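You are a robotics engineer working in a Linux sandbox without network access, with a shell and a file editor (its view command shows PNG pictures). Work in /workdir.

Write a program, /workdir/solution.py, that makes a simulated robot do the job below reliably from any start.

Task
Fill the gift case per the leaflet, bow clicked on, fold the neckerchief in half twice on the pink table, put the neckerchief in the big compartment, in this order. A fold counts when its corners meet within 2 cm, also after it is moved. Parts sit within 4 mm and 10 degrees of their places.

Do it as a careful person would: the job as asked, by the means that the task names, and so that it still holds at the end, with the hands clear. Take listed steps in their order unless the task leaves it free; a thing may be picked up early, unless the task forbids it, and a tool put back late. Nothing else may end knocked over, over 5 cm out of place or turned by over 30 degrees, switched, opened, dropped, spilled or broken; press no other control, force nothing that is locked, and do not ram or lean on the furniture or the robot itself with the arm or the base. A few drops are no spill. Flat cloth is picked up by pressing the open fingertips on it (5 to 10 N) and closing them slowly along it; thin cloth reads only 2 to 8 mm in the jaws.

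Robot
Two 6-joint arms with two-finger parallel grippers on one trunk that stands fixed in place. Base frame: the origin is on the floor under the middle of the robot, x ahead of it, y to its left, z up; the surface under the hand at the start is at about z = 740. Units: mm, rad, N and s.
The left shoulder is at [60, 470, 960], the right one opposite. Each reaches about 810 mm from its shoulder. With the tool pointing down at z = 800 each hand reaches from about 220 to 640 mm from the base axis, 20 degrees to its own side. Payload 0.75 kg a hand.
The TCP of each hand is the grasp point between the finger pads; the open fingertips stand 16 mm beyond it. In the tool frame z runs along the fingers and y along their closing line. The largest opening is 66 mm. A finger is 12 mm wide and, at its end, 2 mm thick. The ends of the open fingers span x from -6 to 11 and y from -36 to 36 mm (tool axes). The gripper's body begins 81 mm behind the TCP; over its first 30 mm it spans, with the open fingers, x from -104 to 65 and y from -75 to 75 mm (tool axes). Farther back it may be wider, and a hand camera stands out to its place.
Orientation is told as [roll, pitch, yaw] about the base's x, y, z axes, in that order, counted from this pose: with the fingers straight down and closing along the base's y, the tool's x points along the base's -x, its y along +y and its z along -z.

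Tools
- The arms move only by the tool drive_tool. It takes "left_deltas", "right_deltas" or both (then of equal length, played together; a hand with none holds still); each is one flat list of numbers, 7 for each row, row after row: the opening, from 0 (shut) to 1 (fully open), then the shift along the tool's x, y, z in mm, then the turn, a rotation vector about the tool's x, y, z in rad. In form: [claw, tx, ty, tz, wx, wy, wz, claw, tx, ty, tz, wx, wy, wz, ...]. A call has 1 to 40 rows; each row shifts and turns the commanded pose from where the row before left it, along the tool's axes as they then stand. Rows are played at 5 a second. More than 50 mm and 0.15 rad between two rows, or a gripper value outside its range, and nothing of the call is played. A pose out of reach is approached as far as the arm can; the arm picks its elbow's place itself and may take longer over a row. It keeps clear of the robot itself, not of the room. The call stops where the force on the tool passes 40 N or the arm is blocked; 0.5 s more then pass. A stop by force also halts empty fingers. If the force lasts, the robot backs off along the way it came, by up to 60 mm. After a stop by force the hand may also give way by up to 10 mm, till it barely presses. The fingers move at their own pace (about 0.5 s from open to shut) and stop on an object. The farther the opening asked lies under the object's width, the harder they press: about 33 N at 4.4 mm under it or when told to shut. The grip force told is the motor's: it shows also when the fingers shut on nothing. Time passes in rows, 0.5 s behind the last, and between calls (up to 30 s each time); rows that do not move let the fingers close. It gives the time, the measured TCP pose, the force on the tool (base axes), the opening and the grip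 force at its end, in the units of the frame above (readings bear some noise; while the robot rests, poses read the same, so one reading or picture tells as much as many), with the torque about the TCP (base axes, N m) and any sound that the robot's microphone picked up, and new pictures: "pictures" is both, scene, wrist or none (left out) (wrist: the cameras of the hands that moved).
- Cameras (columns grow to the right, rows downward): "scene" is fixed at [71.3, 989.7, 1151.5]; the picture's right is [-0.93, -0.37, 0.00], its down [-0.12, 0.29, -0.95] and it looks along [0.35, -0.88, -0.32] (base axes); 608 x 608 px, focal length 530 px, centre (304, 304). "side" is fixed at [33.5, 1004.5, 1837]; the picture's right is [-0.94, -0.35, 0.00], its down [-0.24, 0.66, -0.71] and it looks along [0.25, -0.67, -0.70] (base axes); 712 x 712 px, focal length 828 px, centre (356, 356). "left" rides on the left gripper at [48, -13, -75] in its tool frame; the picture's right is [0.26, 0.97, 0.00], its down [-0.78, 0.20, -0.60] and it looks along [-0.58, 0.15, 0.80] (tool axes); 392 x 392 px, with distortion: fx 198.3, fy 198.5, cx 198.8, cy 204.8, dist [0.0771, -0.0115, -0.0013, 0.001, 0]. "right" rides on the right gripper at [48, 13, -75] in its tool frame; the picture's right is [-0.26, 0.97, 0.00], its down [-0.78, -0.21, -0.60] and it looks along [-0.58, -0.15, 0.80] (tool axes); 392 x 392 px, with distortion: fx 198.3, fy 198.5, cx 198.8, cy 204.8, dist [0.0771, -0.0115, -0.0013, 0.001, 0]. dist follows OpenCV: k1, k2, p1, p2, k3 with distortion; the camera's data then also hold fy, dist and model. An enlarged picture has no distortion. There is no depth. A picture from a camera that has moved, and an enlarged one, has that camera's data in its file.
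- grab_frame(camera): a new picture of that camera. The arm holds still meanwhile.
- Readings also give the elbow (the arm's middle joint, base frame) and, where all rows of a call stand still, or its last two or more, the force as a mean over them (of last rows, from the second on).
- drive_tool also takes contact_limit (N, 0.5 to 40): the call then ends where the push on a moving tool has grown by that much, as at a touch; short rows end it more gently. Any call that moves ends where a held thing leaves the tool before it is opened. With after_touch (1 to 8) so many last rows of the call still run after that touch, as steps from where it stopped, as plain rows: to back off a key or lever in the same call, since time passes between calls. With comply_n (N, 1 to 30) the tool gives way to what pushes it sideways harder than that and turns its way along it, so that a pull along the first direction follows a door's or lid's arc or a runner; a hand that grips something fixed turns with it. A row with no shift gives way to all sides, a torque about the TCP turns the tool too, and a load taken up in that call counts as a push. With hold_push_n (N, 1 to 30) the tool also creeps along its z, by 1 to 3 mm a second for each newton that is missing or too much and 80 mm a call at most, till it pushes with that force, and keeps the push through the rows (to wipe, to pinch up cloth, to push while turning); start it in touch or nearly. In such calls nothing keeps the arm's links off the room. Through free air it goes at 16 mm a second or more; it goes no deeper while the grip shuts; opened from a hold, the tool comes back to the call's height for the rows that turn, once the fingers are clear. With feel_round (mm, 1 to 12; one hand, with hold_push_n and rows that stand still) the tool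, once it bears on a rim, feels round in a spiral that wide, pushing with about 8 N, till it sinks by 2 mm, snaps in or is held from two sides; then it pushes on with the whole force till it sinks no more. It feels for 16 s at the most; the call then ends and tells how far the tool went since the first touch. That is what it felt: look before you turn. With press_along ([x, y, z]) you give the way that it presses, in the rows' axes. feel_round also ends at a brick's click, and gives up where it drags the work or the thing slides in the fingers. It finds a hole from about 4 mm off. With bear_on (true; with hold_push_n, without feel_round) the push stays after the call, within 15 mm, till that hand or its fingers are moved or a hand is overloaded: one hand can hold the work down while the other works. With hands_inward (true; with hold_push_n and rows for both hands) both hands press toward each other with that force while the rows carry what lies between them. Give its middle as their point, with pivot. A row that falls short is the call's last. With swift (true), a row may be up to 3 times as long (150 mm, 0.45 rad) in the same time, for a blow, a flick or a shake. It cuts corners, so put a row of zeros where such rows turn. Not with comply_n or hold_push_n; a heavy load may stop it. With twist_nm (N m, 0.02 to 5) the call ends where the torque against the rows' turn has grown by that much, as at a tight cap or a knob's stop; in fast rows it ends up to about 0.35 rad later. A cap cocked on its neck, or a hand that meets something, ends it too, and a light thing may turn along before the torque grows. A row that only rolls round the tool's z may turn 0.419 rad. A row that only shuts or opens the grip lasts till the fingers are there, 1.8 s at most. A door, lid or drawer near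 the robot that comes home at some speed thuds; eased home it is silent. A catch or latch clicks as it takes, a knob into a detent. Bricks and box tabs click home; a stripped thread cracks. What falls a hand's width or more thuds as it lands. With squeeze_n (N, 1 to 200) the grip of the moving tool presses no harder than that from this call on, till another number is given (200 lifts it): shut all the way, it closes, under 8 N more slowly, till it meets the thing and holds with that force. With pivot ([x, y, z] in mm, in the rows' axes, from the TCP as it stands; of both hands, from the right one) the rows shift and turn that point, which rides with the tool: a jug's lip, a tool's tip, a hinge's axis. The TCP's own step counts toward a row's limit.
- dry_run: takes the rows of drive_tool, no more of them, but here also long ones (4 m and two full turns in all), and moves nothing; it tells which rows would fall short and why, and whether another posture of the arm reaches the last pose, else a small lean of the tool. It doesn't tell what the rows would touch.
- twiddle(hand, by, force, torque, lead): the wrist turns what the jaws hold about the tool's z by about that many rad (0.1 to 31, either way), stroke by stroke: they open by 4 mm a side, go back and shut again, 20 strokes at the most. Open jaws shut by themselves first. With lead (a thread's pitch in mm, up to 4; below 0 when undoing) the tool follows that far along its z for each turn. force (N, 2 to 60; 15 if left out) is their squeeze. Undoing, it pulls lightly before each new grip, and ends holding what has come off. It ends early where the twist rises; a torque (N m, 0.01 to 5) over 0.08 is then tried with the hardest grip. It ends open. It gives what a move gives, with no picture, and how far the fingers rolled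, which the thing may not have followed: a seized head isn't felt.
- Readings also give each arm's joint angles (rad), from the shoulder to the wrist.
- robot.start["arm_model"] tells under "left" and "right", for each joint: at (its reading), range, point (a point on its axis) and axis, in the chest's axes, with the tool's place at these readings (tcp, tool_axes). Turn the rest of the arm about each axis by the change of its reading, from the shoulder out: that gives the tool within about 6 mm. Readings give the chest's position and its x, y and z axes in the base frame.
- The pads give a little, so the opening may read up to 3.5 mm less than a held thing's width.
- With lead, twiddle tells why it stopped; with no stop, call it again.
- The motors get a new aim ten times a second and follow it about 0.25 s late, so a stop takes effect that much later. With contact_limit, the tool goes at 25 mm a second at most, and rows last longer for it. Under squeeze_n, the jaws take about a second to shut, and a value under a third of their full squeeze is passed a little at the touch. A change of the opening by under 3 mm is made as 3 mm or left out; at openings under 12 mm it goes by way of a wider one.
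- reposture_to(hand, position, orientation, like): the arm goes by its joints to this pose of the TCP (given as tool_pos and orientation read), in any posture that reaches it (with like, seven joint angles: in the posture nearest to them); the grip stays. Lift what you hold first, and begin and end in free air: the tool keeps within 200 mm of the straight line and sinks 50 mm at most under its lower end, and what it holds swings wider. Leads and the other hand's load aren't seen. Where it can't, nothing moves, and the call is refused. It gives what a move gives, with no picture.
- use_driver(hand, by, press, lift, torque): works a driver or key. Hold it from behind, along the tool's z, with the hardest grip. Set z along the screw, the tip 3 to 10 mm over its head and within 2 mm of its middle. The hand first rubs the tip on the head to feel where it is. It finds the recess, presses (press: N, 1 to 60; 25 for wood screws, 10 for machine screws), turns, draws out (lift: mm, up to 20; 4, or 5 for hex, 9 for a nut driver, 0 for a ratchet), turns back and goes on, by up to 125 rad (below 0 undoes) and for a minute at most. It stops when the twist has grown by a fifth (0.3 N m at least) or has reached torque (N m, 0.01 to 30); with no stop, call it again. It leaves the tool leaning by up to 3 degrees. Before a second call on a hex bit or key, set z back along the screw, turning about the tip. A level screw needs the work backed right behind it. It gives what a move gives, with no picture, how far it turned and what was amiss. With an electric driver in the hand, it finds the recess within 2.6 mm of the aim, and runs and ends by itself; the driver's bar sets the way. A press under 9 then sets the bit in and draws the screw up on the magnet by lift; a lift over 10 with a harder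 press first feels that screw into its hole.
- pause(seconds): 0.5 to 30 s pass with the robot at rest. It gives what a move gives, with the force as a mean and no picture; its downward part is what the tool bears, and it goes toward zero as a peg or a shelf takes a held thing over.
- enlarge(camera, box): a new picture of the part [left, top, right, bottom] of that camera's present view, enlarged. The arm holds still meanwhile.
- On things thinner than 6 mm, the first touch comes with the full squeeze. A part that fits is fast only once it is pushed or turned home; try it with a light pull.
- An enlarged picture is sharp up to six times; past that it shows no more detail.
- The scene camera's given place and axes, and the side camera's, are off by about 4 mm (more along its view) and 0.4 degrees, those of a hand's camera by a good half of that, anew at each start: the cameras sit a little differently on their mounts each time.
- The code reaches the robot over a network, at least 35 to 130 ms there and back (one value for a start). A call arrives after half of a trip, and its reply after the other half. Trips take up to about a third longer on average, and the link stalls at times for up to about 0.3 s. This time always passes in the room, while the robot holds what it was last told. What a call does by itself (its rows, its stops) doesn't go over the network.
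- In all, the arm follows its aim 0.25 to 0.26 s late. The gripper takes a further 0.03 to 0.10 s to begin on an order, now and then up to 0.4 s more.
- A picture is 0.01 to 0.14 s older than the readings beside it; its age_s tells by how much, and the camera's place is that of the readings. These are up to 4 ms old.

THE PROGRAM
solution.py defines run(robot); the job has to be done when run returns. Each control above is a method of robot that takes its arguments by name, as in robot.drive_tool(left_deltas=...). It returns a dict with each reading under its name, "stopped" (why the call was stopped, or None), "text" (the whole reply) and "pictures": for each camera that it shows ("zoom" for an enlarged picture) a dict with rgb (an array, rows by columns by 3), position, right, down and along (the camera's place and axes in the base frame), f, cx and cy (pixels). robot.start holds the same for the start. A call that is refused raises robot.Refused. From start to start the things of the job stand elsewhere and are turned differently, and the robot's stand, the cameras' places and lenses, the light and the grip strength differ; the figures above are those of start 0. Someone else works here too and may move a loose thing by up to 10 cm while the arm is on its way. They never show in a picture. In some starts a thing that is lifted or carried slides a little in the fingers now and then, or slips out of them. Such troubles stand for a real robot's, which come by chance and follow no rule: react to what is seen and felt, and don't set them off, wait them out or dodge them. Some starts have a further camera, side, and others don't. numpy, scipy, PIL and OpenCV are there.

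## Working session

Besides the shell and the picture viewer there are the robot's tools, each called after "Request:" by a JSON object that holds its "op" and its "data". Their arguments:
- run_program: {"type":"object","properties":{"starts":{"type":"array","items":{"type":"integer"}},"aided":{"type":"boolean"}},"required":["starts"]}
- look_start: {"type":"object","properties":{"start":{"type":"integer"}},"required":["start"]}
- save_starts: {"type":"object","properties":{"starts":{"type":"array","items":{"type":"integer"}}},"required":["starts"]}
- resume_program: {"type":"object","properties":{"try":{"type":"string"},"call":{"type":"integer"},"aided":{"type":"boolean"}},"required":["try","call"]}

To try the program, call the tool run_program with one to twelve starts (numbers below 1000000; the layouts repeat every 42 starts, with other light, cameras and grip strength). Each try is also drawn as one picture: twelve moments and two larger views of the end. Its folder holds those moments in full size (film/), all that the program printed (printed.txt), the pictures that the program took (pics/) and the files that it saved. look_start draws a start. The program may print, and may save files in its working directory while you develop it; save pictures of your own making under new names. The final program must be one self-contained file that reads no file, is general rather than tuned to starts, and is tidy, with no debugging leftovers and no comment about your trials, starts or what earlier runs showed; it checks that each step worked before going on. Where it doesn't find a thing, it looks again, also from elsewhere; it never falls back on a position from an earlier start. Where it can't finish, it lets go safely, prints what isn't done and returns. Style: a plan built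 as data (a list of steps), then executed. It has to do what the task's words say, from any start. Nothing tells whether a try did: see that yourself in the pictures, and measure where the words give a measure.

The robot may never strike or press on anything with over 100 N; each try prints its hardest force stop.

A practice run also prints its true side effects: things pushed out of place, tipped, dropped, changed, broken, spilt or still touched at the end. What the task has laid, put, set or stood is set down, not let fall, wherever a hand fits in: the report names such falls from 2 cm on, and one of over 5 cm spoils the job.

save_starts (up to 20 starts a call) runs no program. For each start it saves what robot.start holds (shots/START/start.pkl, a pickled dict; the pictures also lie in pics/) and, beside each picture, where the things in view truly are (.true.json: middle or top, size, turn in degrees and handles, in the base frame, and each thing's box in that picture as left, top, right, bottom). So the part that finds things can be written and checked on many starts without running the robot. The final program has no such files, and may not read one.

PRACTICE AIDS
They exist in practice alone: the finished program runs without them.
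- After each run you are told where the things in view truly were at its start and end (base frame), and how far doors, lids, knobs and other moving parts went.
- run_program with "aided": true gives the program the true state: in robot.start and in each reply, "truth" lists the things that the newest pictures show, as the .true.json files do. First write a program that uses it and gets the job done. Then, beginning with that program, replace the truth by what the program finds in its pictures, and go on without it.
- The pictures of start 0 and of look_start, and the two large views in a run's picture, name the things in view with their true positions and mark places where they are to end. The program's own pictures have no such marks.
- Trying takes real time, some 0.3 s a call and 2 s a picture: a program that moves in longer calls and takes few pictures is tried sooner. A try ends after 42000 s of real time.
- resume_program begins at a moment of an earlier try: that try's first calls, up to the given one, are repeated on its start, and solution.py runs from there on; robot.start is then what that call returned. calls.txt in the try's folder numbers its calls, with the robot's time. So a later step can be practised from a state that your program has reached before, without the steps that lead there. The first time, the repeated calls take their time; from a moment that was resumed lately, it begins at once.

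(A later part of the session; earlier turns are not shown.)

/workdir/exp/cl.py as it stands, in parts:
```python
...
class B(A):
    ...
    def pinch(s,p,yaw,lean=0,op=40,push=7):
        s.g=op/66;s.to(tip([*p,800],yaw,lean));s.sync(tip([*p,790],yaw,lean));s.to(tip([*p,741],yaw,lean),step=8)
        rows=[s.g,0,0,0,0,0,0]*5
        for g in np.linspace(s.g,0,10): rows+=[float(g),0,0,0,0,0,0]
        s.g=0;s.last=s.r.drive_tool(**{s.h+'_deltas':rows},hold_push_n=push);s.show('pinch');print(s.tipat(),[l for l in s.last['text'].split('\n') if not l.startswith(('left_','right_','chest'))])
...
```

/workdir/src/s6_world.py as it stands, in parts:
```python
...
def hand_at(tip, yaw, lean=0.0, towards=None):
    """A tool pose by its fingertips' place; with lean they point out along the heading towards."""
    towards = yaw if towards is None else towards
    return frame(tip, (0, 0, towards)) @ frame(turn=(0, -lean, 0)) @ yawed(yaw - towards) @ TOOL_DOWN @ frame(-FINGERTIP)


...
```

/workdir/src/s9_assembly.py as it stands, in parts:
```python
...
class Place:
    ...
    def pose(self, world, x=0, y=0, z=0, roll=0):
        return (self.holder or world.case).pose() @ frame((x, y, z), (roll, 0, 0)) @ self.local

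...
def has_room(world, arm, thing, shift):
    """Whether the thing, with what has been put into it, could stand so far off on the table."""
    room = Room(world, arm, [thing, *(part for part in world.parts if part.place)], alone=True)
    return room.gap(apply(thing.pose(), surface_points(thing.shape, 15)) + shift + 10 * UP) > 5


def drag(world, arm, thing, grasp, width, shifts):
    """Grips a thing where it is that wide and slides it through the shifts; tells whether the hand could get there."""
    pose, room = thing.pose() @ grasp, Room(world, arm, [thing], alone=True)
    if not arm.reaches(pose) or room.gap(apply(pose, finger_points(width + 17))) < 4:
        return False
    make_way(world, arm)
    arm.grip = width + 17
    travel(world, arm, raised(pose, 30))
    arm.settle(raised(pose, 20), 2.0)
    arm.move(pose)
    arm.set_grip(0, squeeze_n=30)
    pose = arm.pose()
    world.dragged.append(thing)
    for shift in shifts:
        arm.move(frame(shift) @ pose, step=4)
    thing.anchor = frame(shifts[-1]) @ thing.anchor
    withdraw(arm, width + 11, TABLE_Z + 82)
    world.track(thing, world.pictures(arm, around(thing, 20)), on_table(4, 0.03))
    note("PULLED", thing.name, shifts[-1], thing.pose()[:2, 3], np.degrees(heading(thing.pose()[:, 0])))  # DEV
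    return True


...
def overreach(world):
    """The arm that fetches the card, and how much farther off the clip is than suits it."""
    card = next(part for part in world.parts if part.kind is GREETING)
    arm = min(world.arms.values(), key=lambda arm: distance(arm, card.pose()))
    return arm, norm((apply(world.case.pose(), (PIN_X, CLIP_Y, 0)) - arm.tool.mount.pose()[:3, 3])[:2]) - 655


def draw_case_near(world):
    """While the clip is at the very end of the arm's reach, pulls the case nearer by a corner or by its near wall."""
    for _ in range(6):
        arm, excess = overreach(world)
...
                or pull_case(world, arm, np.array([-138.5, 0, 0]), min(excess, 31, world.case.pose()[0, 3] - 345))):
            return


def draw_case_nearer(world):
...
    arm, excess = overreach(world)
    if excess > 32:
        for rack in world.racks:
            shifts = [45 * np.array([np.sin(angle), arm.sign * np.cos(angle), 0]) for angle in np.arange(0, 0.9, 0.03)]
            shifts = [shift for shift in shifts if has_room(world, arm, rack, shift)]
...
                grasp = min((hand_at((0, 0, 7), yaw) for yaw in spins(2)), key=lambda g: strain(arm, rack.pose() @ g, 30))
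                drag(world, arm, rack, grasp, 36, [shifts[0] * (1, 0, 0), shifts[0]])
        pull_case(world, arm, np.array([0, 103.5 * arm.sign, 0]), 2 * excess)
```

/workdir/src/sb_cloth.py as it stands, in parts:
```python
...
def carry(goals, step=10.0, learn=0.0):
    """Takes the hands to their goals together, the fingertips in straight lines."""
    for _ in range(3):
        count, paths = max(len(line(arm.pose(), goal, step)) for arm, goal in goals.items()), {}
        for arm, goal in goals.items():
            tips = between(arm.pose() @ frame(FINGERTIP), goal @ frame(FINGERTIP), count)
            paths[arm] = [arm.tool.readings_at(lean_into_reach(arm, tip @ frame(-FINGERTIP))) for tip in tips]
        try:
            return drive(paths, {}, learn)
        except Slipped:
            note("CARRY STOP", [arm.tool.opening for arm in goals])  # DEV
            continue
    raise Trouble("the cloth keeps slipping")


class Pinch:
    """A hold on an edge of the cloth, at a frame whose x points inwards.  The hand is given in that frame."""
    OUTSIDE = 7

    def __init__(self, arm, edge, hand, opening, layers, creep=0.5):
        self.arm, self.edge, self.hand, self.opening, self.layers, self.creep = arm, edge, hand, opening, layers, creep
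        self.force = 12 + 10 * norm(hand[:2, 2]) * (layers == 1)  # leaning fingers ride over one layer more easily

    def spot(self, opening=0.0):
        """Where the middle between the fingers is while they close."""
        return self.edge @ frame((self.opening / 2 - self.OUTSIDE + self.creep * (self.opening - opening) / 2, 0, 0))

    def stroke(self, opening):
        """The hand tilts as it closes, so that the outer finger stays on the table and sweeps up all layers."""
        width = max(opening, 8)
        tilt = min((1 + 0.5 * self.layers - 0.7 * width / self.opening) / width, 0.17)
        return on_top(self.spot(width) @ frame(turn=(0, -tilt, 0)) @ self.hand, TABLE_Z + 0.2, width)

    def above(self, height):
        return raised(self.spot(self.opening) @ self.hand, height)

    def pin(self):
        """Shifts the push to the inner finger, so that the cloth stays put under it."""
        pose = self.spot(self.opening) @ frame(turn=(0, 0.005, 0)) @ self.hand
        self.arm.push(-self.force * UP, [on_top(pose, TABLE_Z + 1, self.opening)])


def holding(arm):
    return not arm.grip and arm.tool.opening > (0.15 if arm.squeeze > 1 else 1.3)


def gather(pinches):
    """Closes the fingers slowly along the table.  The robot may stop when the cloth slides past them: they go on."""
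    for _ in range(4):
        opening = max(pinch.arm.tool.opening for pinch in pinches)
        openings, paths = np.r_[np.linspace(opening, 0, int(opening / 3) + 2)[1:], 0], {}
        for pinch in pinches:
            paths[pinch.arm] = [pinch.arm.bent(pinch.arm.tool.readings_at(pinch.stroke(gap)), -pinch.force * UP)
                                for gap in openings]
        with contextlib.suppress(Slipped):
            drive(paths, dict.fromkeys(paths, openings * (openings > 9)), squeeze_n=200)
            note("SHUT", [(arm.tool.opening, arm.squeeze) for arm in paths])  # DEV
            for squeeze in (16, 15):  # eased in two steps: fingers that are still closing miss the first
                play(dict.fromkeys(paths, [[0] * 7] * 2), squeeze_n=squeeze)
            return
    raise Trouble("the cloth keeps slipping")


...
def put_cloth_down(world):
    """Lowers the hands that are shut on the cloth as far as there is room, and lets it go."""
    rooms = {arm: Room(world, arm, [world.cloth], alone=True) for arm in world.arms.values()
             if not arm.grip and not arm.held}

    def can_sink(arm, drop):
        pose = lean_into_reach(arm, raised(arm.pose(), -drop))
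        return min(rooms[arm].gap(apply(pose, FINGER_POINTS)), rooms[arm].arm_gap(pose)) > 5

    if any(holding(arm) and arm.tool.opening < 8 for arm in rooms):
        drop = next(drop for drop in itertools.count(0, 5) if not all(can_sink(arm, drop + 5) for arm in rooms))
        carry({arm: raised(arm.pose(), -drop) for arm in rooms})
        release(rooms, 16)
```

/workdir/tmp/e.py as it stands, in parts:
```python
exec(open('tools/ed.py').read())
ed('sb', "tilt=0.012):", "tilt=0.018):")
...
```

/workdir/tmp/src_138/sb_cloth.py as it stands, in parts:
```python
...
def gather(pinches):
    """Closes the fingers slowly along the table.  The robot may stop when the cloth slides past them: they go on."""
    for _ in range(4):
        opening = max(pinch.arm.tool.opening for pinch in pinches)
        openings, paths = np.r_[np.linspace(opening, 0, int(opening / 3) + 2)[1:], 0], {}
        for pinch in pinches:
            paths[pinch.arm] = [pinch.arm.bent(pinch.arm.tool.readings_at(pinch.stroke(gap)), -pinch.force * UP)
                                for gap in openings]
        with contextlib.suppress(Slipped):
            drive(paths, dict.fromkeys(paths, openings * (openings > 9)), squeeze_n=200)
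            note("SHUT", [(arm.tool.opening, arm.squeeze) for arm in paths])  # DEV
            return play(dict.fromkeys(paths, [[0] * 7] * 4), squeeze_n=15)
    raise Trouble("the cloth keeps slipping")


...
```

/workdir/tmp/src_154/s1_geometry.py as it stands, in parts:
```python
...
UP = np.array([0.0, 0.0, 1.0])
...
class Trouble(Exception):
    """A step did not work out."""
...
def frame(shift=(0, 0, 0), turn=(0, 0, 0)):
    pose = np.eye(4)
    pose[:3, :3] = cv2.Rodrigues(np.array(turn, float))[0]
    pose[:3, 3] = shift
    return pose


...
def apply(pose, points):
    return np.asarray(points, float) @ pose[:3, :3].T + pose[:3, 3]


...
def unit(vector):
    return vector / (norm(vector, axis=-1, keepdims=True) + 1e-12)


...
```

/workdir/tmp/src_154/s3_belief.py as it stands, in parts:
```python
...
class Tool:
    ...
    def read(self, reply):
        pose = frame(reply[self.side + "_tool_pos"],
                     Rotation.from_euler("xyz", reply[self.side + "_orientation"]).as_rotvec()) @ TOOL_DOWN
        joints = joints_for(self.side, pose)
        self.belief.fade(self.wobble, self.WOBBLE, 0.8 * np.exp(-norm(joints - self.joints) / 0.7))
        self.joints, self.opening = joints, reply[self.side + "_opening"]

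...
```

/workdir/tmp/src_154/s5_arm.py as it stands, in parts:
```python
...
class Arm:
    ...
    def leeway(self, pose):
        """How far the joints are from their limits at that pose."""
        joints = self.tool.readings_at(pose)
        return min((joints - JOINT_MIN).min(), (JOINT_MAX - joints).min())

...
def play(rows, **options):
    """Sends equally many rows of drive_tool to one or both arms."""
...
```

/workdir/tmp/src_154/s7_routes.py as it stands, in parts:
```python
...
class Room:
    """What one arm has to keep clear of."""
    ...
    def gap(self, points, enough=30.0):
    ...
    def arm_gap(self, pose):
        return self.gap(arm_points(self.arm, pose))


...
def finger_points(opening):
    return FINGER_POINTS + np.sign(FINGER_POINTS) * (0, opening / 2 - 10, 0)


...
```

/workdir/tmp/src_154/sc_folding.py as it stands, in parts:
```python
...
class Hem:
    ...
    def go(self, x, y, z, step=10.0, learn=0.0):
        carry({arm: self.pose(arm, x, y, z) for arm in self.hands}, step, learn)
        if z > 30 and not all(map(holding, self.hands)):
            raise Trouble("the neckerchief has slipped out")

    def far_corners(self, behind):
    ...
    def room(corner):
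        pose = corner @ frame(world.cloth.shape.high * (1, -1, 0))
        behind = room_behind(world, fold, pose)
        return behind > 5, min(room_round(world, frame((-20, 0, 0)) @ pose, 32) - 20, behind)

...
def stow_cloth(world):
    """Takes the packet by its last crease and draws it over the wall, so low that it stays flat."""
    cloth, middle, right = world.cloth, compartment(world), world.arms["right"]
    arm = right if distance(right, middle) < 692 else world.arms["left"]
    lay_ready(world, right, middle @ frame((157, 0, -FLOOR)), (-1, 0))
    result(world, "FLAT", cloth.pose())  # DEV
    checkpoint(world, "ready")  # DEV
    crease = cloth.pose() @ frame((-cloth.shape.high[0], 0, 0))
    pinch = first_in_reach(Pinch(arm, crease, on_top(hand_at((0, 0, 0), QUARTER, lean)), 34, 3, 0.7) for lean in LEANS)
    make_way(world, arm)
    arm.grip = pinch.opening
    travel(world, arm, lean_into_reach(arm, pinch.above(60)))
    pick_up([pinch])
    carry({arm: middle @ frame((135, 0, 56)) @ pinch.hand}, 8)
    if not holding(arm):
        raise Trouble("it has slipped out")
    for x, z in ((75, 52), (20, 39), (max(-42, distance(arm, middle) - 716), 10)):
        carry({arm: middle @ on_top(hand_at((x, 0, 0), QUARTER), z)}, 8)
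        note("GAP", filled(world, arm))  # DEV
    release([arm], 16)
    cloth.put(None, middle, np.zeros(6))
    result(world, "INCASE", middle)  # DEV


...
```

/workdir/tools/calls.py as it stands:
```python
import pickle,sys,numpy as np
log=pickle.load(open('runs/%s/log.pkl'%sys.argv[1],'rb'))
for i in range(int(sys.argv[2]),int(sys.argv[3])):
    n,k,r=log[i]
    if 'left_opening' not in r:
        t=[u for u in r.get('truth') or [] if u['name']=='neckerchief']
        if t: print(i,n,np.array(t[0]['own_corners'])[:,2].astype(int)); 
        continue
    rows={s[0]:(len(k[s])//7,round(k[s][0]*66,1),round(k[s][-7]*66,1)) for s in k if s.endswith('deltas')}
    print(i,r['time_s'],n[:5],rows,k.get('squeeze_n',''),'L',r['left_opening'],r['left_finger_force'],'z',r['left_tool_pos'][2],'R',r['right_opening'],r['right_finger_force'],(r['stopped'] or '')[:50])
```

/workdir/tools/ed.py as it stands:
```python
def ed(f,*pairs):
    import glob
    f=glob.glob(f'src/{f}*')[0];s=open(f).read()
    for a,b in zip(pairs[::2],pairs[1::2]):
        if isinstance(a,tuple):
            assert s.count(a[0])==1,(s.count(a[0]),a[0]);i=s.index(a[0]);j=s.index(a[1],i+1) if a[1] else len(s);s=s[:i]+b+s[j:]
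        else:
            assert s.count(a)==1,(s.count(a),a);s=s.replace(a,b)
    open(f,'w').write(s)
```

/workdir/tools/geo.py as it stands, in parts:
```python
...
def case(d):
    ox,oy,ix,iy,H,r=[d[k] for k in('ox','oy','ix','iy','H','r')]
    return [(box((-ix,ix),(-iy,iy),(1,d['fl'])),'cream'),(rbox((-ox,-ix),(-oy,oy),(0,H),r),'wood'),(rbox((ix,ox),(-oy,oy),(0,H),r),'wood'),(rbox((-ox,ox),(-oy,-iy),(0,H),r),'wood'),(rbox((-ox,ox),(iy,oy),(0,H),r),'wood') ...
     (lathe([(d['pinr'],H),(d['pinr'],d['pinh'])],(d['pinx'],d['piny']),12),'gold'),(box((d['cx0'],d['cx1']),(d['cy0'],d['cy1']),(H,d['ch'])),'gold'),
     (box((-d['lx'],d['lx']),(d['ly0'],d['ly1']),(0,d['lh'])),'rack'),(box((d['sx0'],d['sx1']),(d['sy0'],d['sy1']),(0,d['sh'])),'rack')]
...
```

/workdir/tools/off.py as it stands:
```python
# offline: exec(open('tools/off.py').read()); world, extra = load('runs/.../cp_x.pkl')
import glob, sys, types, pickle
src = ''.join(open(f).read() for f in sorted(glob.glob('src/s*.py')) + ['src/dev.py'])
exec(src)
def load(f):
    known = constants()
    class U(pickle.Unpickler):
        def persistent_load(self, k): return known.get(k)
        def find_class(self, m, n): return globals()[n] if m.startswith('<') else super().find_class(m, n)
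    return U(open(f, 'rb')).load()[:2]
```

```bash
cd /workdir; sed -n '/STEP greeting/,$p' runs/155_start52/out.txt | grep -vE "candidate|settle|ERR|held" | cut -c1-130 | (head -12; echo ...; tail -12)
```

```text
458 STEP greeting card
458 CHECKPOINT step11 353
458 PLAN greeting card inf
458 PLAN greeting card 0.71
458 take greeting card left [-41.   15.3 130.5   0.   34.2 -40.8] 0.00
469 gripped 1.00 27.80 [-0.3 -0.7 -0.2]
greeting card: it lay awkwardly, and is set down elsewhere first
472 TROUBLE it lay awkwardly, and is set down elsewhere first
483 entered [ 1.7 -1.6 -0. ] [-0.3  0.6  0.9]
483 misfit [ 1.7 -1.4  6.1] 0.37
485 down [ 2.3 -1.6  0.3] [-0.3  1.2 10.6] 
488 SEATED greet True [ 2.1 -1.3  0.2] 0.15 true [-77.4 260.4   0. ] yaw 0.0 tilt 0 case [368.0, -45.0] -89.0
...
```

```bash
cd /workdir; grep -vE "candidate|settle|ERR|held" runs/155_start52/out.txt| tail -8 | cut -c1-130
```

```text
645 PLAN greeting card inf
645 PLAN greeting card 0.67
645 take greeting card left [-53.2  25.5 111.5   0.   43.  -53.1] 0.06
653 gripped 1.00 27.90 [0.2 1.3 5.9]
greeting card: it lay awkwardly, and is set down elsewhere first
656 TROUBLE it lay awkwardly, and is set down elsewhere first
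656 FAILED greeting card
real 1041.9768996238708 cpu 75.679756556
```

```bash
cd /workdir; python3 - <<'E'
exec(open('tools/ed.py').read())
ed('s9','[0, 3] - 345','[0, 3] - 378','np.array([0, 103.5 * arm.sign, 0]), 2 * excess','np.array([-48, 103.5 * arm.sign, 0]), excess','hand_at((0, 0, 7), yaw)','hand_at((0, 0, 9), yaw)','finger_points(width + 17))) < 4','finger_points(width + 17))) < 3')
ed('sb','''    """Takes the hands to their goals together, the fingertips in straight lines."""
''','''    """Takes the hands to their goals together, the fingertips in straight lines."""
''','''            for squeeze in (16, 15):  # eased in two steps: fingers that are still closing miss the first
                play(dict.fromkeys(paths, [[0] * 7] * 2), squeeze_n=squeeze)
            return
''','''            return play(dict.fromkeys(paths, [[0] * 7] * 4), squeeze_n=15)
''','''class Pinch:
''','''def carry_cloth(goals, step=10.0, learn=0.0):
    """Jaws that hold the cloth may creep shut as their pads give; those that lose it snap shut."""
    before = {arm: arm.tool.opening for arm in goals}
    carry(goals, step, learn)
    if any(arm.tool.opening < min(opening - 1, 0.2) for arm, opening in before.items()):
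        raise Trouble("the neckerchief has slipped out")


class Pinch:
''','if any(holding(arm) and arm.tool.opening < 8 for arm in rooms):','if any(arm.tool.opening < 5 for arm in rooms):')
ed('sc','''        carry({arm: self.pose(arm, x, y, z) for arm in self.hands}, step, learn)
        if z > 30 and not all(map(holding, self.hands)):
            raise Trouble("the neckerchief has slipped out")
''','''        (carry_cloth if z > 30 else carry)({arm: self.pose(arm, x, y, z) for arm in self.hands}, step, learn)
''','''    carry({arm: middle @ frame((135, 0, 56)) @ pinch.hand}, 8)
    if not holding(arm):
        raise Trouble("it has slipped out")
''','''    carry_cloth({arm: middle @ frame((135, 0, 56)) @ pinch.hand}, 8)
''')
E
python3 - <<'E'
import pickle,glob
for d in ['runs/155_start162','runs/155_start52']:
    log=pickle.load(open(d+'/log.pkl','rb'))
    print([(r['left_opening']) for n,k,r in log[:60] if k.get('squeeze_n')==30])
E
python3 tools/calls.py 151_start157 $(grep "CHECKPOINT press1" runs/151_start157/out.txt | awk '{print $4, $4+42}') | grep drive
```

```text
[6.7, 3.8]
[10.9, 10.9, 10.9]
396 507.2 drive {'l': (5, 34.0, 34.0)}  L 33.8 0.0 z 758.8 R 33.7 0.0 
397 510.8 drive {'r': (14, 34.0, 0.0), 'l': (14, 34.0, 0.0)} 200 L 1.6 5.4 z 760.1 R 1.6 18.6 
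398 512.2 drive {'r': (4, 0, 0), 'l': (4, 0, 0)} 15 L 1.1 33.0 z 760.3 R 1.6 19.3 
399 514.6 drive {'r': (8, 0.0, 0.0), 'l': (8, 0.0, 0.0)}  L 0.7 33.1 z 785.1 R 1.6 19.2 
402 516.3 drive {'r': (4, 0.0, 0.0), 'l': (4, 0.0, 0.0)}  L 0.7 32.7 z 807.9 R 1.6 18.8 
403 518.9 drive {'r': (10, 0.0, 0.0), 'l': (10, 0.0, 0.0)}  L 0.7 33.0 z 878.7 R 1.6 18.8 
404 521.8 drive {'r': (11, 0.0, 0.0), 'l': (11, 0.0, 0.0)}  L 0.7 32.6 z 970.7 R 1.6 18.8 
409 524.5 drive {'r': (7, 0.0, 0.0), 'l': (7, 0.0, 0.0)}  L 0.7 32.8 z 931.8 R 1.6 19.0 
414 526.4 drive {'r': (3, 0.0, 0.0), 'l': (3, 0.0, 0.0)}  L 0.7 33.0 z 926.3 R 1.6 18.8 
415 528.8 drive {'r': (9, 0.0, 0.0), 'l': (9, 0.0, 0.0)}  L 0.7 33.0 z 891.9 R 1.6 18.5 
416 531.2 drive {'r': (9, 0.0, 0.0), 'l': (9, 0.0, 0.0)}  L 0.7 32.7 z 858.8 R 1.6 18.6 
421 534.4 drive {'r': (9, 0.0, 0.0), 'l': (9, 0.0, 0.0)}  L 0.7 32.8 z 809.8 R 1.6 18.7 
422 536.5 drive {'r': (7, 0.0, 0.0), 'l': (7, 0.0, 0.0)}  L 0.7 33.2 z 789.7 R 1.6 18.6 
423 538.0 drive {'r': (4, 0.0, 0.0), 'l': (4, 0.0, 0.0)}  L 0.7 32.9 z 758.3 R 1.6 19.0 
427 539.7 drive {'r': (2, 7.0, 7.0), 'l': (2, 7.0, 7.0)}  L 7.4 0.1 z 758.3 R 7.4 0.1 
428 542.4 drive {'r': (10, 7.0, 7.0), 'l': (10, 7.0, 7.0)}  L 7.4 0.3 z 773.2 R 7.4 0.1 
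429 544.4 drive {'r': (7, 7.0, 7.0), 'l': (7, 7.0, 7.0)}  L 7.4 0.0 z 835.5 R 7.4 0.0 
431 549.6 drive {'l': (22, 7.0, 7.0)}  L 7.4 0.0 z 975.6 R 7.4 0.1 
432 554.8 drive {'r': (23, 66.0, 66.0)}  L 7.4 0.1 z 975.6 R 66.1 0.0 
434 557.2 drive {'r': (8, 66.0, 66.0)}  L 7.4 0.1 z 975.7 R 66.1 0.0 
436 562.9 drive {'r': (23, 66.0, 66.0)}  L 7.4 0.0 z 975.7 R 66.1 0.1 
437 564.9 drive {'r': (7, 66.0, 66.0)}  L 7.4 0.2 z 975.7 R 66.1 0.0 
```

```bash
cd /workdir; python3 - <<'E'
exec(open('tools/ed.py').read())
ed('sb','if any(arm.tool.opening < 5 for arm in rooms):','if any(holding(arm) and arm.tool.opening < 8 for arm in rooms):')
E
cat > tmp/a.py <<'E'
exec(open('tools/off.py').read())
world,_=load('runs/155_start52/cp_step10.pkl')
world.case.anchor=frame((20,-4,0))@world.case.anchor
arm,ex=overreach(world); print(ex)
rack=world.racks[0]
print(Room(world,arm,[rack],alone=True).gap(apply(rack.pose()@hand_at((0,0,9),0),finger_points(53))))
rack.anchor=frame((19,38,0))@rack.anchor
h=np.array([-48,103.5,0]); g=world.case.pose()@hand_at(h+22*UP,0); room=Room(world,arm,[world.case],alone=True)
print(arm.leeway(g),room.gap(apply(g,finger_points(24))),room.arm_gap(g),[p for p in range(18,100,3) if has_room(world,arm,world.case,unit(h)*p)][-1])
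E
python3 tmp/a.py
```

```text
84.98875405748936
5.865800355773601
0.4626767188657184 15.599981111246166 22.489977948015873 63
```

```bash
cd /workdir && ls src tools tmp | head -150 && wc -l src/*.py && cat tmp/full.py && cat tools/b.sh tools/f.sh tools/c.sh
```

```text
src:
dev.py
s1_geometry.py
s2_shapes.py
s3_belief.py
s4_vision.py
s5_arm.py
s6_world.py
s7_routes.py
s8_parts.py
s9_assembly.py
sa_sight.py
sb_cloth.py
sc_folding.py
sz_plan.py

tmp:
a.png
a.py
a.txt
b.png
b.py
b.txt
bow.py
bow2.py
c.py
c1.py
c2.py
c3.py
card.py
cc.py
cloth.py
col.pkl
common.py
drop.py
dry.py
e.py
e1.py
e2.py
exp.py
f.py
f2.py
final_101.py
final_138.py
fing.pkl
fit.py
fold.py
full.py
gap.py
geo.pkl
gi.py
hang.py
jig.py
jig2.py
k.py
kp.py
l.py
ld.py
ld2.py
m.png
m1.py
m2.png
main1.py
main10.py
main11.py
main12.py
main13.py
main14.py
main15.py
main16.py
main17.py
main2.py
main3.py
main4.py
main5.py
main6.py
main7.py
main8.py
main9.py
map.py
mem.py
mid.py
miss.py
o0
o1
o2
o6
p.py
p1.py
pc.py
pinch.py
r0
r6
rack.py
reg.pkl
reland.py
reland2.py
rep.py
res.py
s1.txt
s2.txt
sa_old.py
sc_layback.py
src_066
src_087
src_100
src_101
src_106
src_115
src_137
src_138
src_154
step.py
t.py
t2.py
tamp.py
tc.py
tl.py
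tr.py
two.py
v
var
x1.py
x2.py
x3.py
y50.py

tools:
all.py
at.py
b.sh
boot.py
bund.py
c.sh
c1.py
c2.py
calls.py
cl.sh
col.py
core0.py
creep.py
crop.py
csim.py
ed.py
f.sh
fing.py
flap.py
flap2.py
fric.py
g.sh
   224 src/dev.py
   126 src/s1_geometry.py
   155 src/s2_shapes.py
   125 src/s3_belief.py
   325 src/s4_vision.py
   153 src/s5_arm.py
   130 src/s6_world.py
   101 src/s7_routes.py
   180 src/s8_parts.py
   393 src/s9_assembly.py
   110 src/sa_sight.py
   208 src/sb_cloth.py
   221 src/sc_folding.py
    61 src/sz_plan.py
  2512 total
def main(robot):
    DEV.update(draw=False, checkpoints=True, shots=False)
    all_steps(robot)
# build dev solution with a main from stdin
rm -rf tmp/var; mkdir tmp/var; cat src/s*.py src/dev.py > solution.py; cat >> solution.py; echo 'run = devrun(main)' >> solution.py; python3 -c "exec(open('solution.py').read())"
# final build
cat src/s*.py | grep -v '# DEV$' > solution.py; python3 -c "exec(open('solution.py').read())"; python3 -m pyflakes solution.py 2>/dev/null; grep -n -E "note\(|DEV|checkpoint" solution.py; wc solution.py
# cloth summary of a run
for f in runs/$1_*/out.txt; do echo $(echo $f | cut -d/ -f2) $(grep -hE " (REL1|REL2|END4|FLAT4|INCASE4|SLID4|TROUBLE|FORCED|FAILED|RETRY|STOP)|Error" $f | awk '/gap/{print $2,$4,($2=="REL1"||$2=="END4"||$2=="INCASE4"?$7:""),($2=="INCASE4"?$NF:"");next}{$1="";print substr($0,1,60)";"}' | tr '\n' ' '); done
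```

```bash
cd /workdir && cat src/sz_plan.py && cat src/s9_assembly.py
```

```text
# ---------------------------------------------------------------------------------------------
# The plan
# ---------------------------------------------------------------------------------------------

def in_case(x, y, height, yaw=0.0):
    return frame((x, y, FLOOR + height), (0, 0, yaw))


CELL_X = -108.25
ONE_END_FIRST = [(0, 2.5, 40, 0.06), (0, 2.5, 29, 0.06), (0, -0.8, 27, 0.06), (0, -0.8, 21, 0.015), (0, 0, 20, 0)]
ALONG_DIVIDER = [(-3, 0, 41), (-3, 0, 35), (1.4, 0, 33.5), (1.4, 0, 26), (0, 0, 21)]
INTO_CELL = [(0, 0, 42), (0, 0, 10)]
INTO_CLIP = [(0, 0, 16), (0, 0, 5)]
ONTO_PIN = [(0, 0, 11), (0, 0, 2)]
PLAN = [
    ("look round", survey, ()),
    ("draw the case near", draw_case_near, ()),
    ("long divider", fit_part, (LONG, Place(in_case(-79, 0, 19, QUARTER), ONE_END_FIRST, (1.5, 0.8)))),
    *[("short divider", fit_part, (SHORT, Place(in_case(CELL_X, y, 19), ALONG_DIVIDER, (0, 1.3))))
      for y in (50, 0, -50)],
    ("incense box", fit_part, (INCENSE, Place(in_case(CELL_X, -75.5, 39), INTO_CELL))),
    ("soap box", fit_part, (SOAP, Place(in_case(CELL_X, 75.5, 39), INTO_CELL))),
    ("amber oil bottle", fit_part, (AMBER, Place(in_case(CELL_X, -25, 45), INTO_CELL))),
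    ("rose water bottle", fit_part, (ROSE, Place(in_case(CELL_X, 25, 45), INTO_CELL))),
    ("draw the case nearer", draw_case_nearer, ()),
    ("greeting card", fit_part, (GREETING, Place(in_case(PIN_X, CLIP_Y, 53, QUARTER), INTO_CLIP, (1.5, 0)))),
    ("bow", fit_part, (RIBBON, Place(in_case(PIN_X, 0, 42), ONTO_PIN, (1.5, 1.5), clicks=True))),
    ("first fold", fold_cloth, (Fold(1, 34, {"left": 23, "right": 17}, (-9, -1)),)),
    ("swing the neckerchief round", swing_round, ()),
    ("second fold", fold_cloth, (Fold(2, 38, {"left": 21, "right": 26}, (-28, -8)),)),
    ("neckerchief into the big compartment", stow_cloth, ()),
    ("neckerchief clear of the walls", centre_cloth, ()),
]
TRIES = 8


def carry_out(world, name, action, arguments):
    """Repeats a step till its own checks pass; tells whether they did."""
    for _ in range(TRIES):
        try:
            let_go(world)
            action(world, *arguments)
            return True
        except (Trouble, world.robot.Refused) as trouble:
            print(f"{name}: {trouble}")
            note("TROUBLE", trouble)  # DEV
    return False


def clear_hands(world):
    for arm in world.arms.values():
        park(world, arm)


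def run(robot):
    world = World(robot)
    undone = list(itertools.dropwhile(lambda step: carry_out(world, *step), PLAN))
    carry_out(world, "take the hands clear", clear_hands, ())
    print("Not done: " + ", ".join(name for name, _, _ in undone) if undone else "All done.")


# ---------------------------------------------------------------------------------------------
# Filling the case
# ---------------------------------------------------------------------------------------------

class Place:
    """Where a part belongs in the case, or rests in another holder.

    The way in leads through the given offsets from there (x, y, z and, if need be, a roll), with the
    hand stirring by so many mm along x and y.
    """

    def __init__(self, local, way, stir=(0, 0), clicks=False, holder=None):
        self.local, self.way = local, np.array(way, float)
        self.stir, self.clicks, self.holder, self.height = stir, clicks, holder, way[0][2] + 5

    def pose(self, world, x=0, y=0, z=0, roll=0):
        return (self.holder or world.case).pose() @ frame((x, y, z), (roll, 0, 0)) @ self.local

    def offsets(self):
        pace = 0.5 if any(self.stir) else 4.0
        steps = np.vstack([np.linspace(a, b, int((a - b)[2] / pace) + 2)[1:] for a, b in zip(self.way, self.way[1:])])
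        angles = np.arange(len(steps) - 2)
        steps[:-2, :2] += np.c_[np.cos(angles), np.sin(angles)] * self.stir
        return steps


def strain(arm, pose, lift):
    """How awkward a pose is for the arm; infinite if it, or the pose so much higher, is out of reach."""
    lean = np.arccos(np.clip(-pose[2, 2], -1, 1))
    if lean > 1.25:
        return np.inf
    leeway = arm.leeway(pose)
    if leeway < 0.04 or not arm.reaches(raised(pose, lift)):
        return np.inf
    return lean + 0.05 / leeway + abs(arm.tool.readings_at(pose)) @ (0, 0, 0, 0.1, 0, 0.08)


def best_turn(room, kind, pose, grasp, slack, lift):
    """Of the tool poses that the part's symmetry allows for a grasp: (cost, pose) of the best."""
    options = [pose @ yawed(angle) @ grasp for angle in spins(kind.symmetry)]
    best, points = (np.inf, None), finger_points(kind.width_in(inv(grasp)) + slack)
    for cost, option in sorted(((strain(room.arm, o, lift), o) for o in options), key=lambda entry: entry[0]):
        if cost >= best[0]:
            break
        gap = min(room.gap(apply(option, points), 15), room.arm_gap(option) - 6)
        if gap > 1 and cost + 2 / gap < best[0]:
            best = cost + 2 / gap, option
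    return best


def plan_grasp(world, part, goal, lift):
    """The best (arm, tool pose) to take a part so that it can be set down at the goal."""
    kind, start, best = part.kind, part.pose(), (np.inf, None, None)
    for arm in [arm for arm in world.arms.values() if not arm.held]:
        room, later = (Room(world, arm, [part], alone) for alone in (not world.other(arm).held, True))
        for tilt in np.radians(sorted(range(-150, 151, 5), key=abs)):
            grasp = hand_at(kind.grip, 0, -tilt)
            leans = [np.arccos(np.clip(-(pose @ grasp)[2, 2], -1, 1)) for pose in (start, goal) if pose[2, 2] > 0.9]
            if sum(leans) < best[0]:
                setting = best_turn(later, kind, goal, grasp, 8, lift)[0]
                if setting < best[0]:
                    taking, pose = best_turn(room, kind, start, grasp, 18, 25)
                    if setting + taking < best[0]:
                        best = setting + taking, arm, pose
    note("PLAN", part.name, best[0])  # DEV
    return best[1:]


def plan_edge_grasp(world, part):
    """The best (arm, tool pose) to take a plate that lies flat."""
    kind, options = part.kind, [(np.inf, None, None)]
    for arm in world.arms.values():
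        room = Room(world, arm, [part, TABLE], alone=True)
        for x, flip, lean in itertools.product(kind.edges[2], spins(2), np.linspace(-0.6, 0.6, 9)):
            grasp = inv(kind.lying) @ on_top(hand_at((x, 0, 0), kind.edges[1] + flip, lean), 2)
            cost, pose = best_turn(room, kind, part.pose(), grasp, 18, 25)
            options.append((cost, arm, pose))
    return min(options, key=lambda option: option[0])[1:]


def around(node, margin):
    low, high = node.shape.low - margin, node.shape.high + margin
    return apply(node.pose(), block(*zip(low, high)))


def sight_landmarks(world, arm, views):
    """Brings the case, and with it the arm's calibration, up to date."""
    world.track(world.case, views, on_table(0.8, 0.006))
    for node in world.racks + [part for part in world.parts if part.place and part.kind in (LONG, SHORT)]:
        world.fit(views, node, 0.55)
    if not arm.held:
        world.fit([view for view in views if view.camera.name == arm.side], arm.hand, 0.55)


def check_loose_parts(world, views):
    """Finds those parts again that have been moved."""
    gone = [part for part in world.parts if part in world.things and not part.parent
            and world.fit(views, part, np.inf) < UNSEEN - 0.05]
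    if gone:
        note("GONE", [part.name for part in gone])  # DEV
        for part in gone:
            world.forget(part)
        table = TableMap(views, world.scene()[2:])
        for part in gone:
            find_part(world, part, table)


def take(world, part, arm, pose):
    """Picks the part up with the hand at that pose, or takes it over from the other hand."""
    if arm is None:
        if not part.parent:
            world.forget(part)
        raise Trouble("no way to grasp it")
    note("take", part.name, arm.side, np.degrees(joints_for(arm.side, pose)), np.degrees(np.arccos(-pose[2, 2])))  # DEV
    kind, grasp, giver = part.kind, inv(part.pose()) @ pose, world.other(arm)
    width, back = kind.width_in(inv(grasp)), unit(UP - pose[2, 1] * pose[:3, 1])
    clear = ((apply(part.pose(), part.shape.points) - apply(pose, FINGERTIP)) @ back).max() + 14
    make_way(world, arm)
    arm.grip = min(width + 18, FULL_OPENING)
    travel(world, arm, within_reach(arm, frame(back * max(clear + 25, TABLE_Z + 135 - pose[2, 3])) @ pose))
    views = world.pictures(arm)
    sight_landmarks(world, arm, views)
    check_loose_parts(world, views)
    if part not in world.things or norm((part.pose() @ grasp - pose)[:3, 3]) > 8:
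        raise Trouble("it has been moved")
    travel(world, arm, within_reach(arm, frame(back * clear) @ pose))
    views = world.pictures(arm, around(part, 25))
    sight_landmarks(world, arm, views)
    if not world.track(part, views, (1.5, 1.5, 1.5, 0.03, 0.03, 0.02) if giver.held else on_table(2, 0.05)):
        world.forget(part)
        raise Trouble("it is not where it was")
    compare(world, [part.name])  # DEV
    if not giver.held:
        read_writing(part, views[-1])
    if norm(turn_of(inv(pose) @ part.pose() @ grasp)) > 0.2 or norm((part.pose() @ grasp - pose)[:3, 3]) > 10:
        raise Trouble("it has been moved")
    pose = part.pose() @ grasp
    arm.settle(frame(back * (clear - 9)) @ pose, 1.6)
    arm.settle(pose, 1.5, height=1.5)
    if kind.lies_flat(part.pose()):
        arm.move(raised(pose, -3), step=3)
        arm.push(-3 * UP)
    arm.set_grip(0, squeeze_n=kind.squeeze)
    note("gripped", arm.tool.opening, arm.squeeze, arm.force)  # DEV
    if abs(arm.tool.opening - width + 1) > 4.5 or arm.tool.opening < 0.3:
        arm.set_grip(min(width + 18, FULL_OPENING))
        arm.move(within_reach(arm, frame(back * clear) @ pose))
        raise Trouble("the fingers missed it")
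    held = inv(grasp)
    held[[0, 2], 3] = (inv(arm.pose()) @ part.pose())[[0, 2], 3]
    part.put(arm.tool, held, kind.slip + (0.5, 0.25, 0.5, 0.013, 0.015, 0.013))
    part.place, arm.held = None, part
    if giver.held:
        giver.held = None
        giver.set_grip(FULL_OPENING)
        giver.move(giver.pose() @ frame((0, 0, -50)))
        park(world, giver)
    else:
        arm.move(raised(arm.pose(), 20))


def hold_out(world, arm):
    """Turns a plate that is held by its edges half way up, so that the other hand can take it by its faces."""
    grasp = inv(arm.held.local())

    def cost(pose):
        return strain(arm, pose @ grasp, 40) + sum(strain(world.other(arm), pose @ hand_at((0, 0, 0), yaw), 40)
                                                   for yaw in spins(2))

    offers = [frame((340, 0, TABLE_Z + 160), (0, 0, yaw)) @ frame(turn=(roll, 0, 0))
              for yaw in spins(18) for roll in (0.78, -0.78)]
    travel(world, arm, min(offers, key=cost) @ grasp)


def sight_held(world, arm, place):
    """Measures the held part and its place together."""
    part = arm.held
    views = world.pictures(arm, np.r_[around(part, 5), apply(place.pose(world), centred(70, 70, 30))])
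    sight_landmarks(world, arm, views)
    if arm.tool.opening < 0.3 or not world.track(part, views, part.kind.slip):
        raise Trouble("it is not in the hand")
    note("held", world.belief.mean[part.slots] * [1, 1, 1, 57, 57, 57])  # DEV
    compare(world, [part.name])  # DEV


def misfit(world, part, place):
    """How far the part is off its place: (shift, angle)."""
    pose = inv(place.pose(world)) @ part.pose()
    turns = spins(120 if part.kind.symmetry > 8 else part.kind.symmetry)
    return place.local[:3, :3] @ pose[:3, 3], min(norm(turn_of(yawed(angle) @ pose)) for angle in turns)


def insert(world, arm, place):
    """One try at leading the held part into its place; tells whether it is in."""
    part, kind = arm.held, arm.held.kind
    pose = best_turn(Room(world, arm), kind, place.pose(world), inv(part.local()), 8, place.height)[1]
    if pose is None:
        raise Trouble("its place is out of reach")
    spin = inv(place.pose(world)) @ pose @ part.local()

    def tool_at(*offset):
        return place.pose(world, *offset) @ spin @ inv(part.local())

    def height():
        return misfit(world, part, place)[0][2]

    travel(world, arm, within_reach(arm, tool_at(0, 0, place.height + 6)))
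    sight_held(world, arm, place)
    arm.settle(tool_at(*place.way[0]), point=part.local()[:3, 3])
    arm.heard = ""
    arm.follow([arm.tool.readings_at(tool_at(*offset)) for offset in place.offsets()])
    note("entered", (arm.pose() - tool_at(*place.way[-1]))[:3, 3], arm.force)  # DEV
    entered = height() < place.way[-1, 2] + 4.5
    if entered:
        sight_held(world, arm, place)
        shift, angle = misfit(world, part, place)
        note("misfit", shift, np.degrees(angle))  # DEV
        if any(place.stir):
            entered = norm(shift[:2]) < 3 and shift[2] < place.way[-1, 2] + 5 and angle * part.shape.radius < 4
        else:
            arm.settle(tool_at(0, 0, 3), 1.0, part.local()[:3, 3])
    if entered:
        arm.move(tool_at(0, 0, -1.5), step=4)
        note("down", (arm.pose() - tool_at(0, 0, 0))[:3, 3], arm.force, arm.heard)  # DEV
        entered = height() < 4
    if place.clicks:
        for force in (10, 16, 22, 28, 34):
            if entered and not arm.heard:
                arm.push(-force * UP)
                note("push", force, height(), arm.force, arm.heard)  # DEV
        entered = bool(arm.heard)
        arm.move(raised(arm.pose(), 0.5))
    if not entered:
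        note("RETRY", part.name)  # DEV
        arm.move(within_reach(arm, raised(arm.pose(), place.height - height())), step=5)
    return entered


def withdraw(arm, opening, height):
    """Opens the fingers and draws them straight up, till their tips are at that height."""
    arm.set_grip(min(opening, FULL_OPENING))
    arm.move(within_reach(arm, raised(arm.pose(), max(0, height - apply(arm.pose(), FINGER_POINTS)[:, 2].min()))))


def seat(world, arm, place):
    """Sets the held part into the place, lets go and measures where it has ended; in doubt, from a second spot too."""
    part, spread = arm.held, (1.5, 1.5, 1.5, 0.02, 0.02, 0.02)
    if not any(insert(world, arm, place) for _ in range(5)):
        raise Trouble("it does not go in")
    width, arm.held = part.kind.width_in(part.local()), None
    part.put(None, part.pose(), spread)
    withdraw(arm, width + 9, around(part, 0)[:, 2].max() + 15)
    parent, released = None if place.holder else world.case, part.pose()
    for _ in range(2):
        views = world.pictures(arm, around(part, 30))
        sight_landmarks(world, arm, views)
        part.put(parent, inv(parent.pose()) @ released if parent else released, np.zeros(6))
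        seen = world.track(part, views, spread)
        shift, angle = misfit(world, part, place)
        note("SEATED", part.name[:5], seen, shift, np.degrees(angle), "true", true_misfit(part, place))  # DEV
        if seen and norm(shift) < 3.3 and angle < 0.13:
            part.place = parent and place
            return
        arm.grip = FULL_OPENING
        travel(world, arm, within_reach(arm, raised(arm.pose(), 30) @ yawed(-0.5 * np.sign(arm.tool.joints[5]))))
    if not seen:
        world.forget(part)


def resting_places(world, arm):
    """Free rack slots and spots on the table where the held part could be set down."""
    part, room = arm.held, Room(world, arm, alone=True)
    for rack, pose in free_slots(world, part):
        yield Place(pose, [(0, 0, 16), (0, 0, 5)], (1.5, 1.5), holder=rack)
    ground = world.add("table", None)
    circle = turned([(r, TABLE_Z + 14) for r in np.arange(0, part.shape.high[0] + 60, 15)])
    spots = block(np.arange(290, 560, 20), world.case.pose()[1, 3] + np.arange(-300, 460, 20), [0])
    for spot in sorted(spots, key=lambda spot: abs(norm((spot - SHOULDERS[arm.side])[:2]) - 430)):
        if room.gap(circle + spot) > 10:
            for stance, yaw in itertools.product((part.kind.standing, raised(part.kind.lying, 3)), spins(16)):
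                yield Place(frame(spot + TABLE_Z * UP, (0, 0, yaw)) @ stance, [(0, 0, 16), (0, 0, 9)], holder=ground)


def let_go(world):
    """Sets down what the hands hold, and takes them clear."""
    put_cloth_down(world)
    for arm in world.arms.values():
        part = arm.held
        if part and arm.tool.opening < max(0.3, part.kind.width_in(part.local()) - 6):
            world.forget(part)
            part = arm.held = None
        if part:
            make_way(world, arm)
            room = Room(world, arm)
            place = next((place for place in resting_places(world, arm)
                          if best_turn(room, part.kind, place.pose(world), inv(part.local()), 8, 30)[0] < 3), None)
            if place is None:
                raise Trouble("there is no room to set it down")
            seat(world, arm, place)
        elif arm.tip()[2] < TABLE_Z + 105:
            withdraw(arm, arm.tool.opening + 10, TABLE_Z + 110)
        if not arm.in_step and not arm.held:
            arm.resync()


def fit_part(world, kind, place):
    """Fetches a part of that kind and sets it into the place."""
    parts = [part for part in world.parts if part.kind is kind and not part.place]
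    if not any(part in world.things for part in parts):
        search_for_parts(world)
    parts = [part for part in parts if part in world.things]
    if not parts:
        raise Trouble("it is not to be seen")
    part = min(parts, key=lambda part: (kind.lies_flat(part.pose()), norm(misfit(world, part, place)[0])))
    if kind.lies_flat(part.pose()):
        arm, pose = plan_edge_grasp(world, part)
        take(world, part, arm, pose)
        hold_out(world, arm)
    arm, pose = plan_grasp(world, part, place.pose(world), place.height)
    if arm is None and not part.parent:
        take(world, part, *plan_grasp(world, part, part.pose(), 25))
        raise Trouble("it lay awkwardly, and is set down elsewhere first")
    take(world, part, arm, pose)
    seat(world, arm, place)
    if not part.place:
        raise Trouble("it does not sit right")


def has_room(world, arm, thing, shift):
    """Whether the thing, with what has been put into it, could stand so far off on the table."""
    room = Room(world, arm, [thing, *(part for part in world.parts if part.place)], alone=True)
    return room.gap(apply(thing.pose(), surface_points(thing.shape, 15)) + shift + 10 * UP) > 5


def drag(world, arm, thing, grasp, width, shifts):
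    """Grips a thing where it is that wide and slides it through the shifts; tells whether the hand could get there."""
    pose, room = thing.pose() @ grasp, Room(world, arm, [thing], alone=True)
    if not arm.reaches(pose) or room.gap(apply(pose, finger_points(width + 17))) < 3:
        return False
    make_way(world, arm)
    arm.grip = width + 17
    travel(world, arm, raised(pose, 30))
    arm.settle(raised(pose, 20), 2.0)
    arm.move(pose)
    arm.set_grip(0, squeeze_n=30)
    pose = arm.pose()
    world.dragged.append(thing)
    for shift in shifts:
        arm.move(frame(shift) @ pose, step=4)
    thing.anchor = frame(shifts[-1]) @ thing.anchor
    withdraw(arm, width + 11, TABLE_Z + 82)
    world.track(thing, world.pictures(arm, around(thing, 20)), on_table(4, 0.03))
    note("PULLED", thing.name, shifts[-1], thing.pose()[:2, 3], np.degrees(heading(thing.pose()[:, 0])))  # DEV
    return True


def pull_case(world, arm, handle, length):
    """Pulls the case outwards by a point of its wall, as far as there is room; tells whether there was any."""
    pulls = [world.case.pose()[:3, :3] @ unit(handle) * part for part in np.arange(18, length, 3)]
    pulls = list(itertools.takewhile(lambda pull: has_room(world, arm, world.case, pull), pulls))
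    grasp = hand_at(handle + 22 * UP, -arm.sign * QUARTER * (not handle[1]))
    return pulls and drag(world, arm, world.case, grasp, 7, pulls[-1:])


def overreach(world):
    """The arm that fetches the card, and how much farther off the clip is than suits it."""
    card = next(part for part in world.parts if part.kind is GREETING)
    arm = min(world.arms.values(), key=lambda arm: distance(arm, card.pose()))
    return arm, norm((apply(world.case.pose(), (PIN_X, CLIP_Y, 0)) - arm.tool.mount.pose()[:3, 3])[:2]) - 655


def draw_case_near(world):
    """While the clip is at the very end of the arm's reach, pulls the case nearer by a corner or by its near wall."""
    for _ in range(6):
        arm, excess = overreach(world)
        if not (excess < 55 and pull_case(world, arm, np.array([-112, 103.5 * arm.sign, 0]), min(excess, 31))
                or pull_case(world, arm, np.array([-138.5, 0, 0]), min(excess, 31, world.case.pose()[0, 3] - 378))):
            return


def draw_case_nearer(world):
    """If the clip is still too far off, slides the empty long rack a little aside, and the case after it."""
    arm, excess = overreach(world)
    if excess > 32:
        for rack in world.racks:
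            shifts = [45 * np.array([np.sin(angle), arm.sign * np.cos(angle), 0]) for angle in np.arange(0, 0.9, 0.03)]
            shifts = [shift for shift in shifts if has_room(world, arm, rack, shift)]
            if rack.shape is LONG_RACK and shifts and rack not in world.dragged:
                grasp = min((hand_at((0, 0, 9), yaw) for yaw in spins(2)), key=lambda g: strain(arm, rack.pose() @ g, 30))
                drag(world, arm, rack, grasp, 36, [shifts[0] * (1, 0, 0), shifts[0]])
        pull_case(world, arm, np.array([-48, 103.5 * arm.sign, 0]), excess)
```

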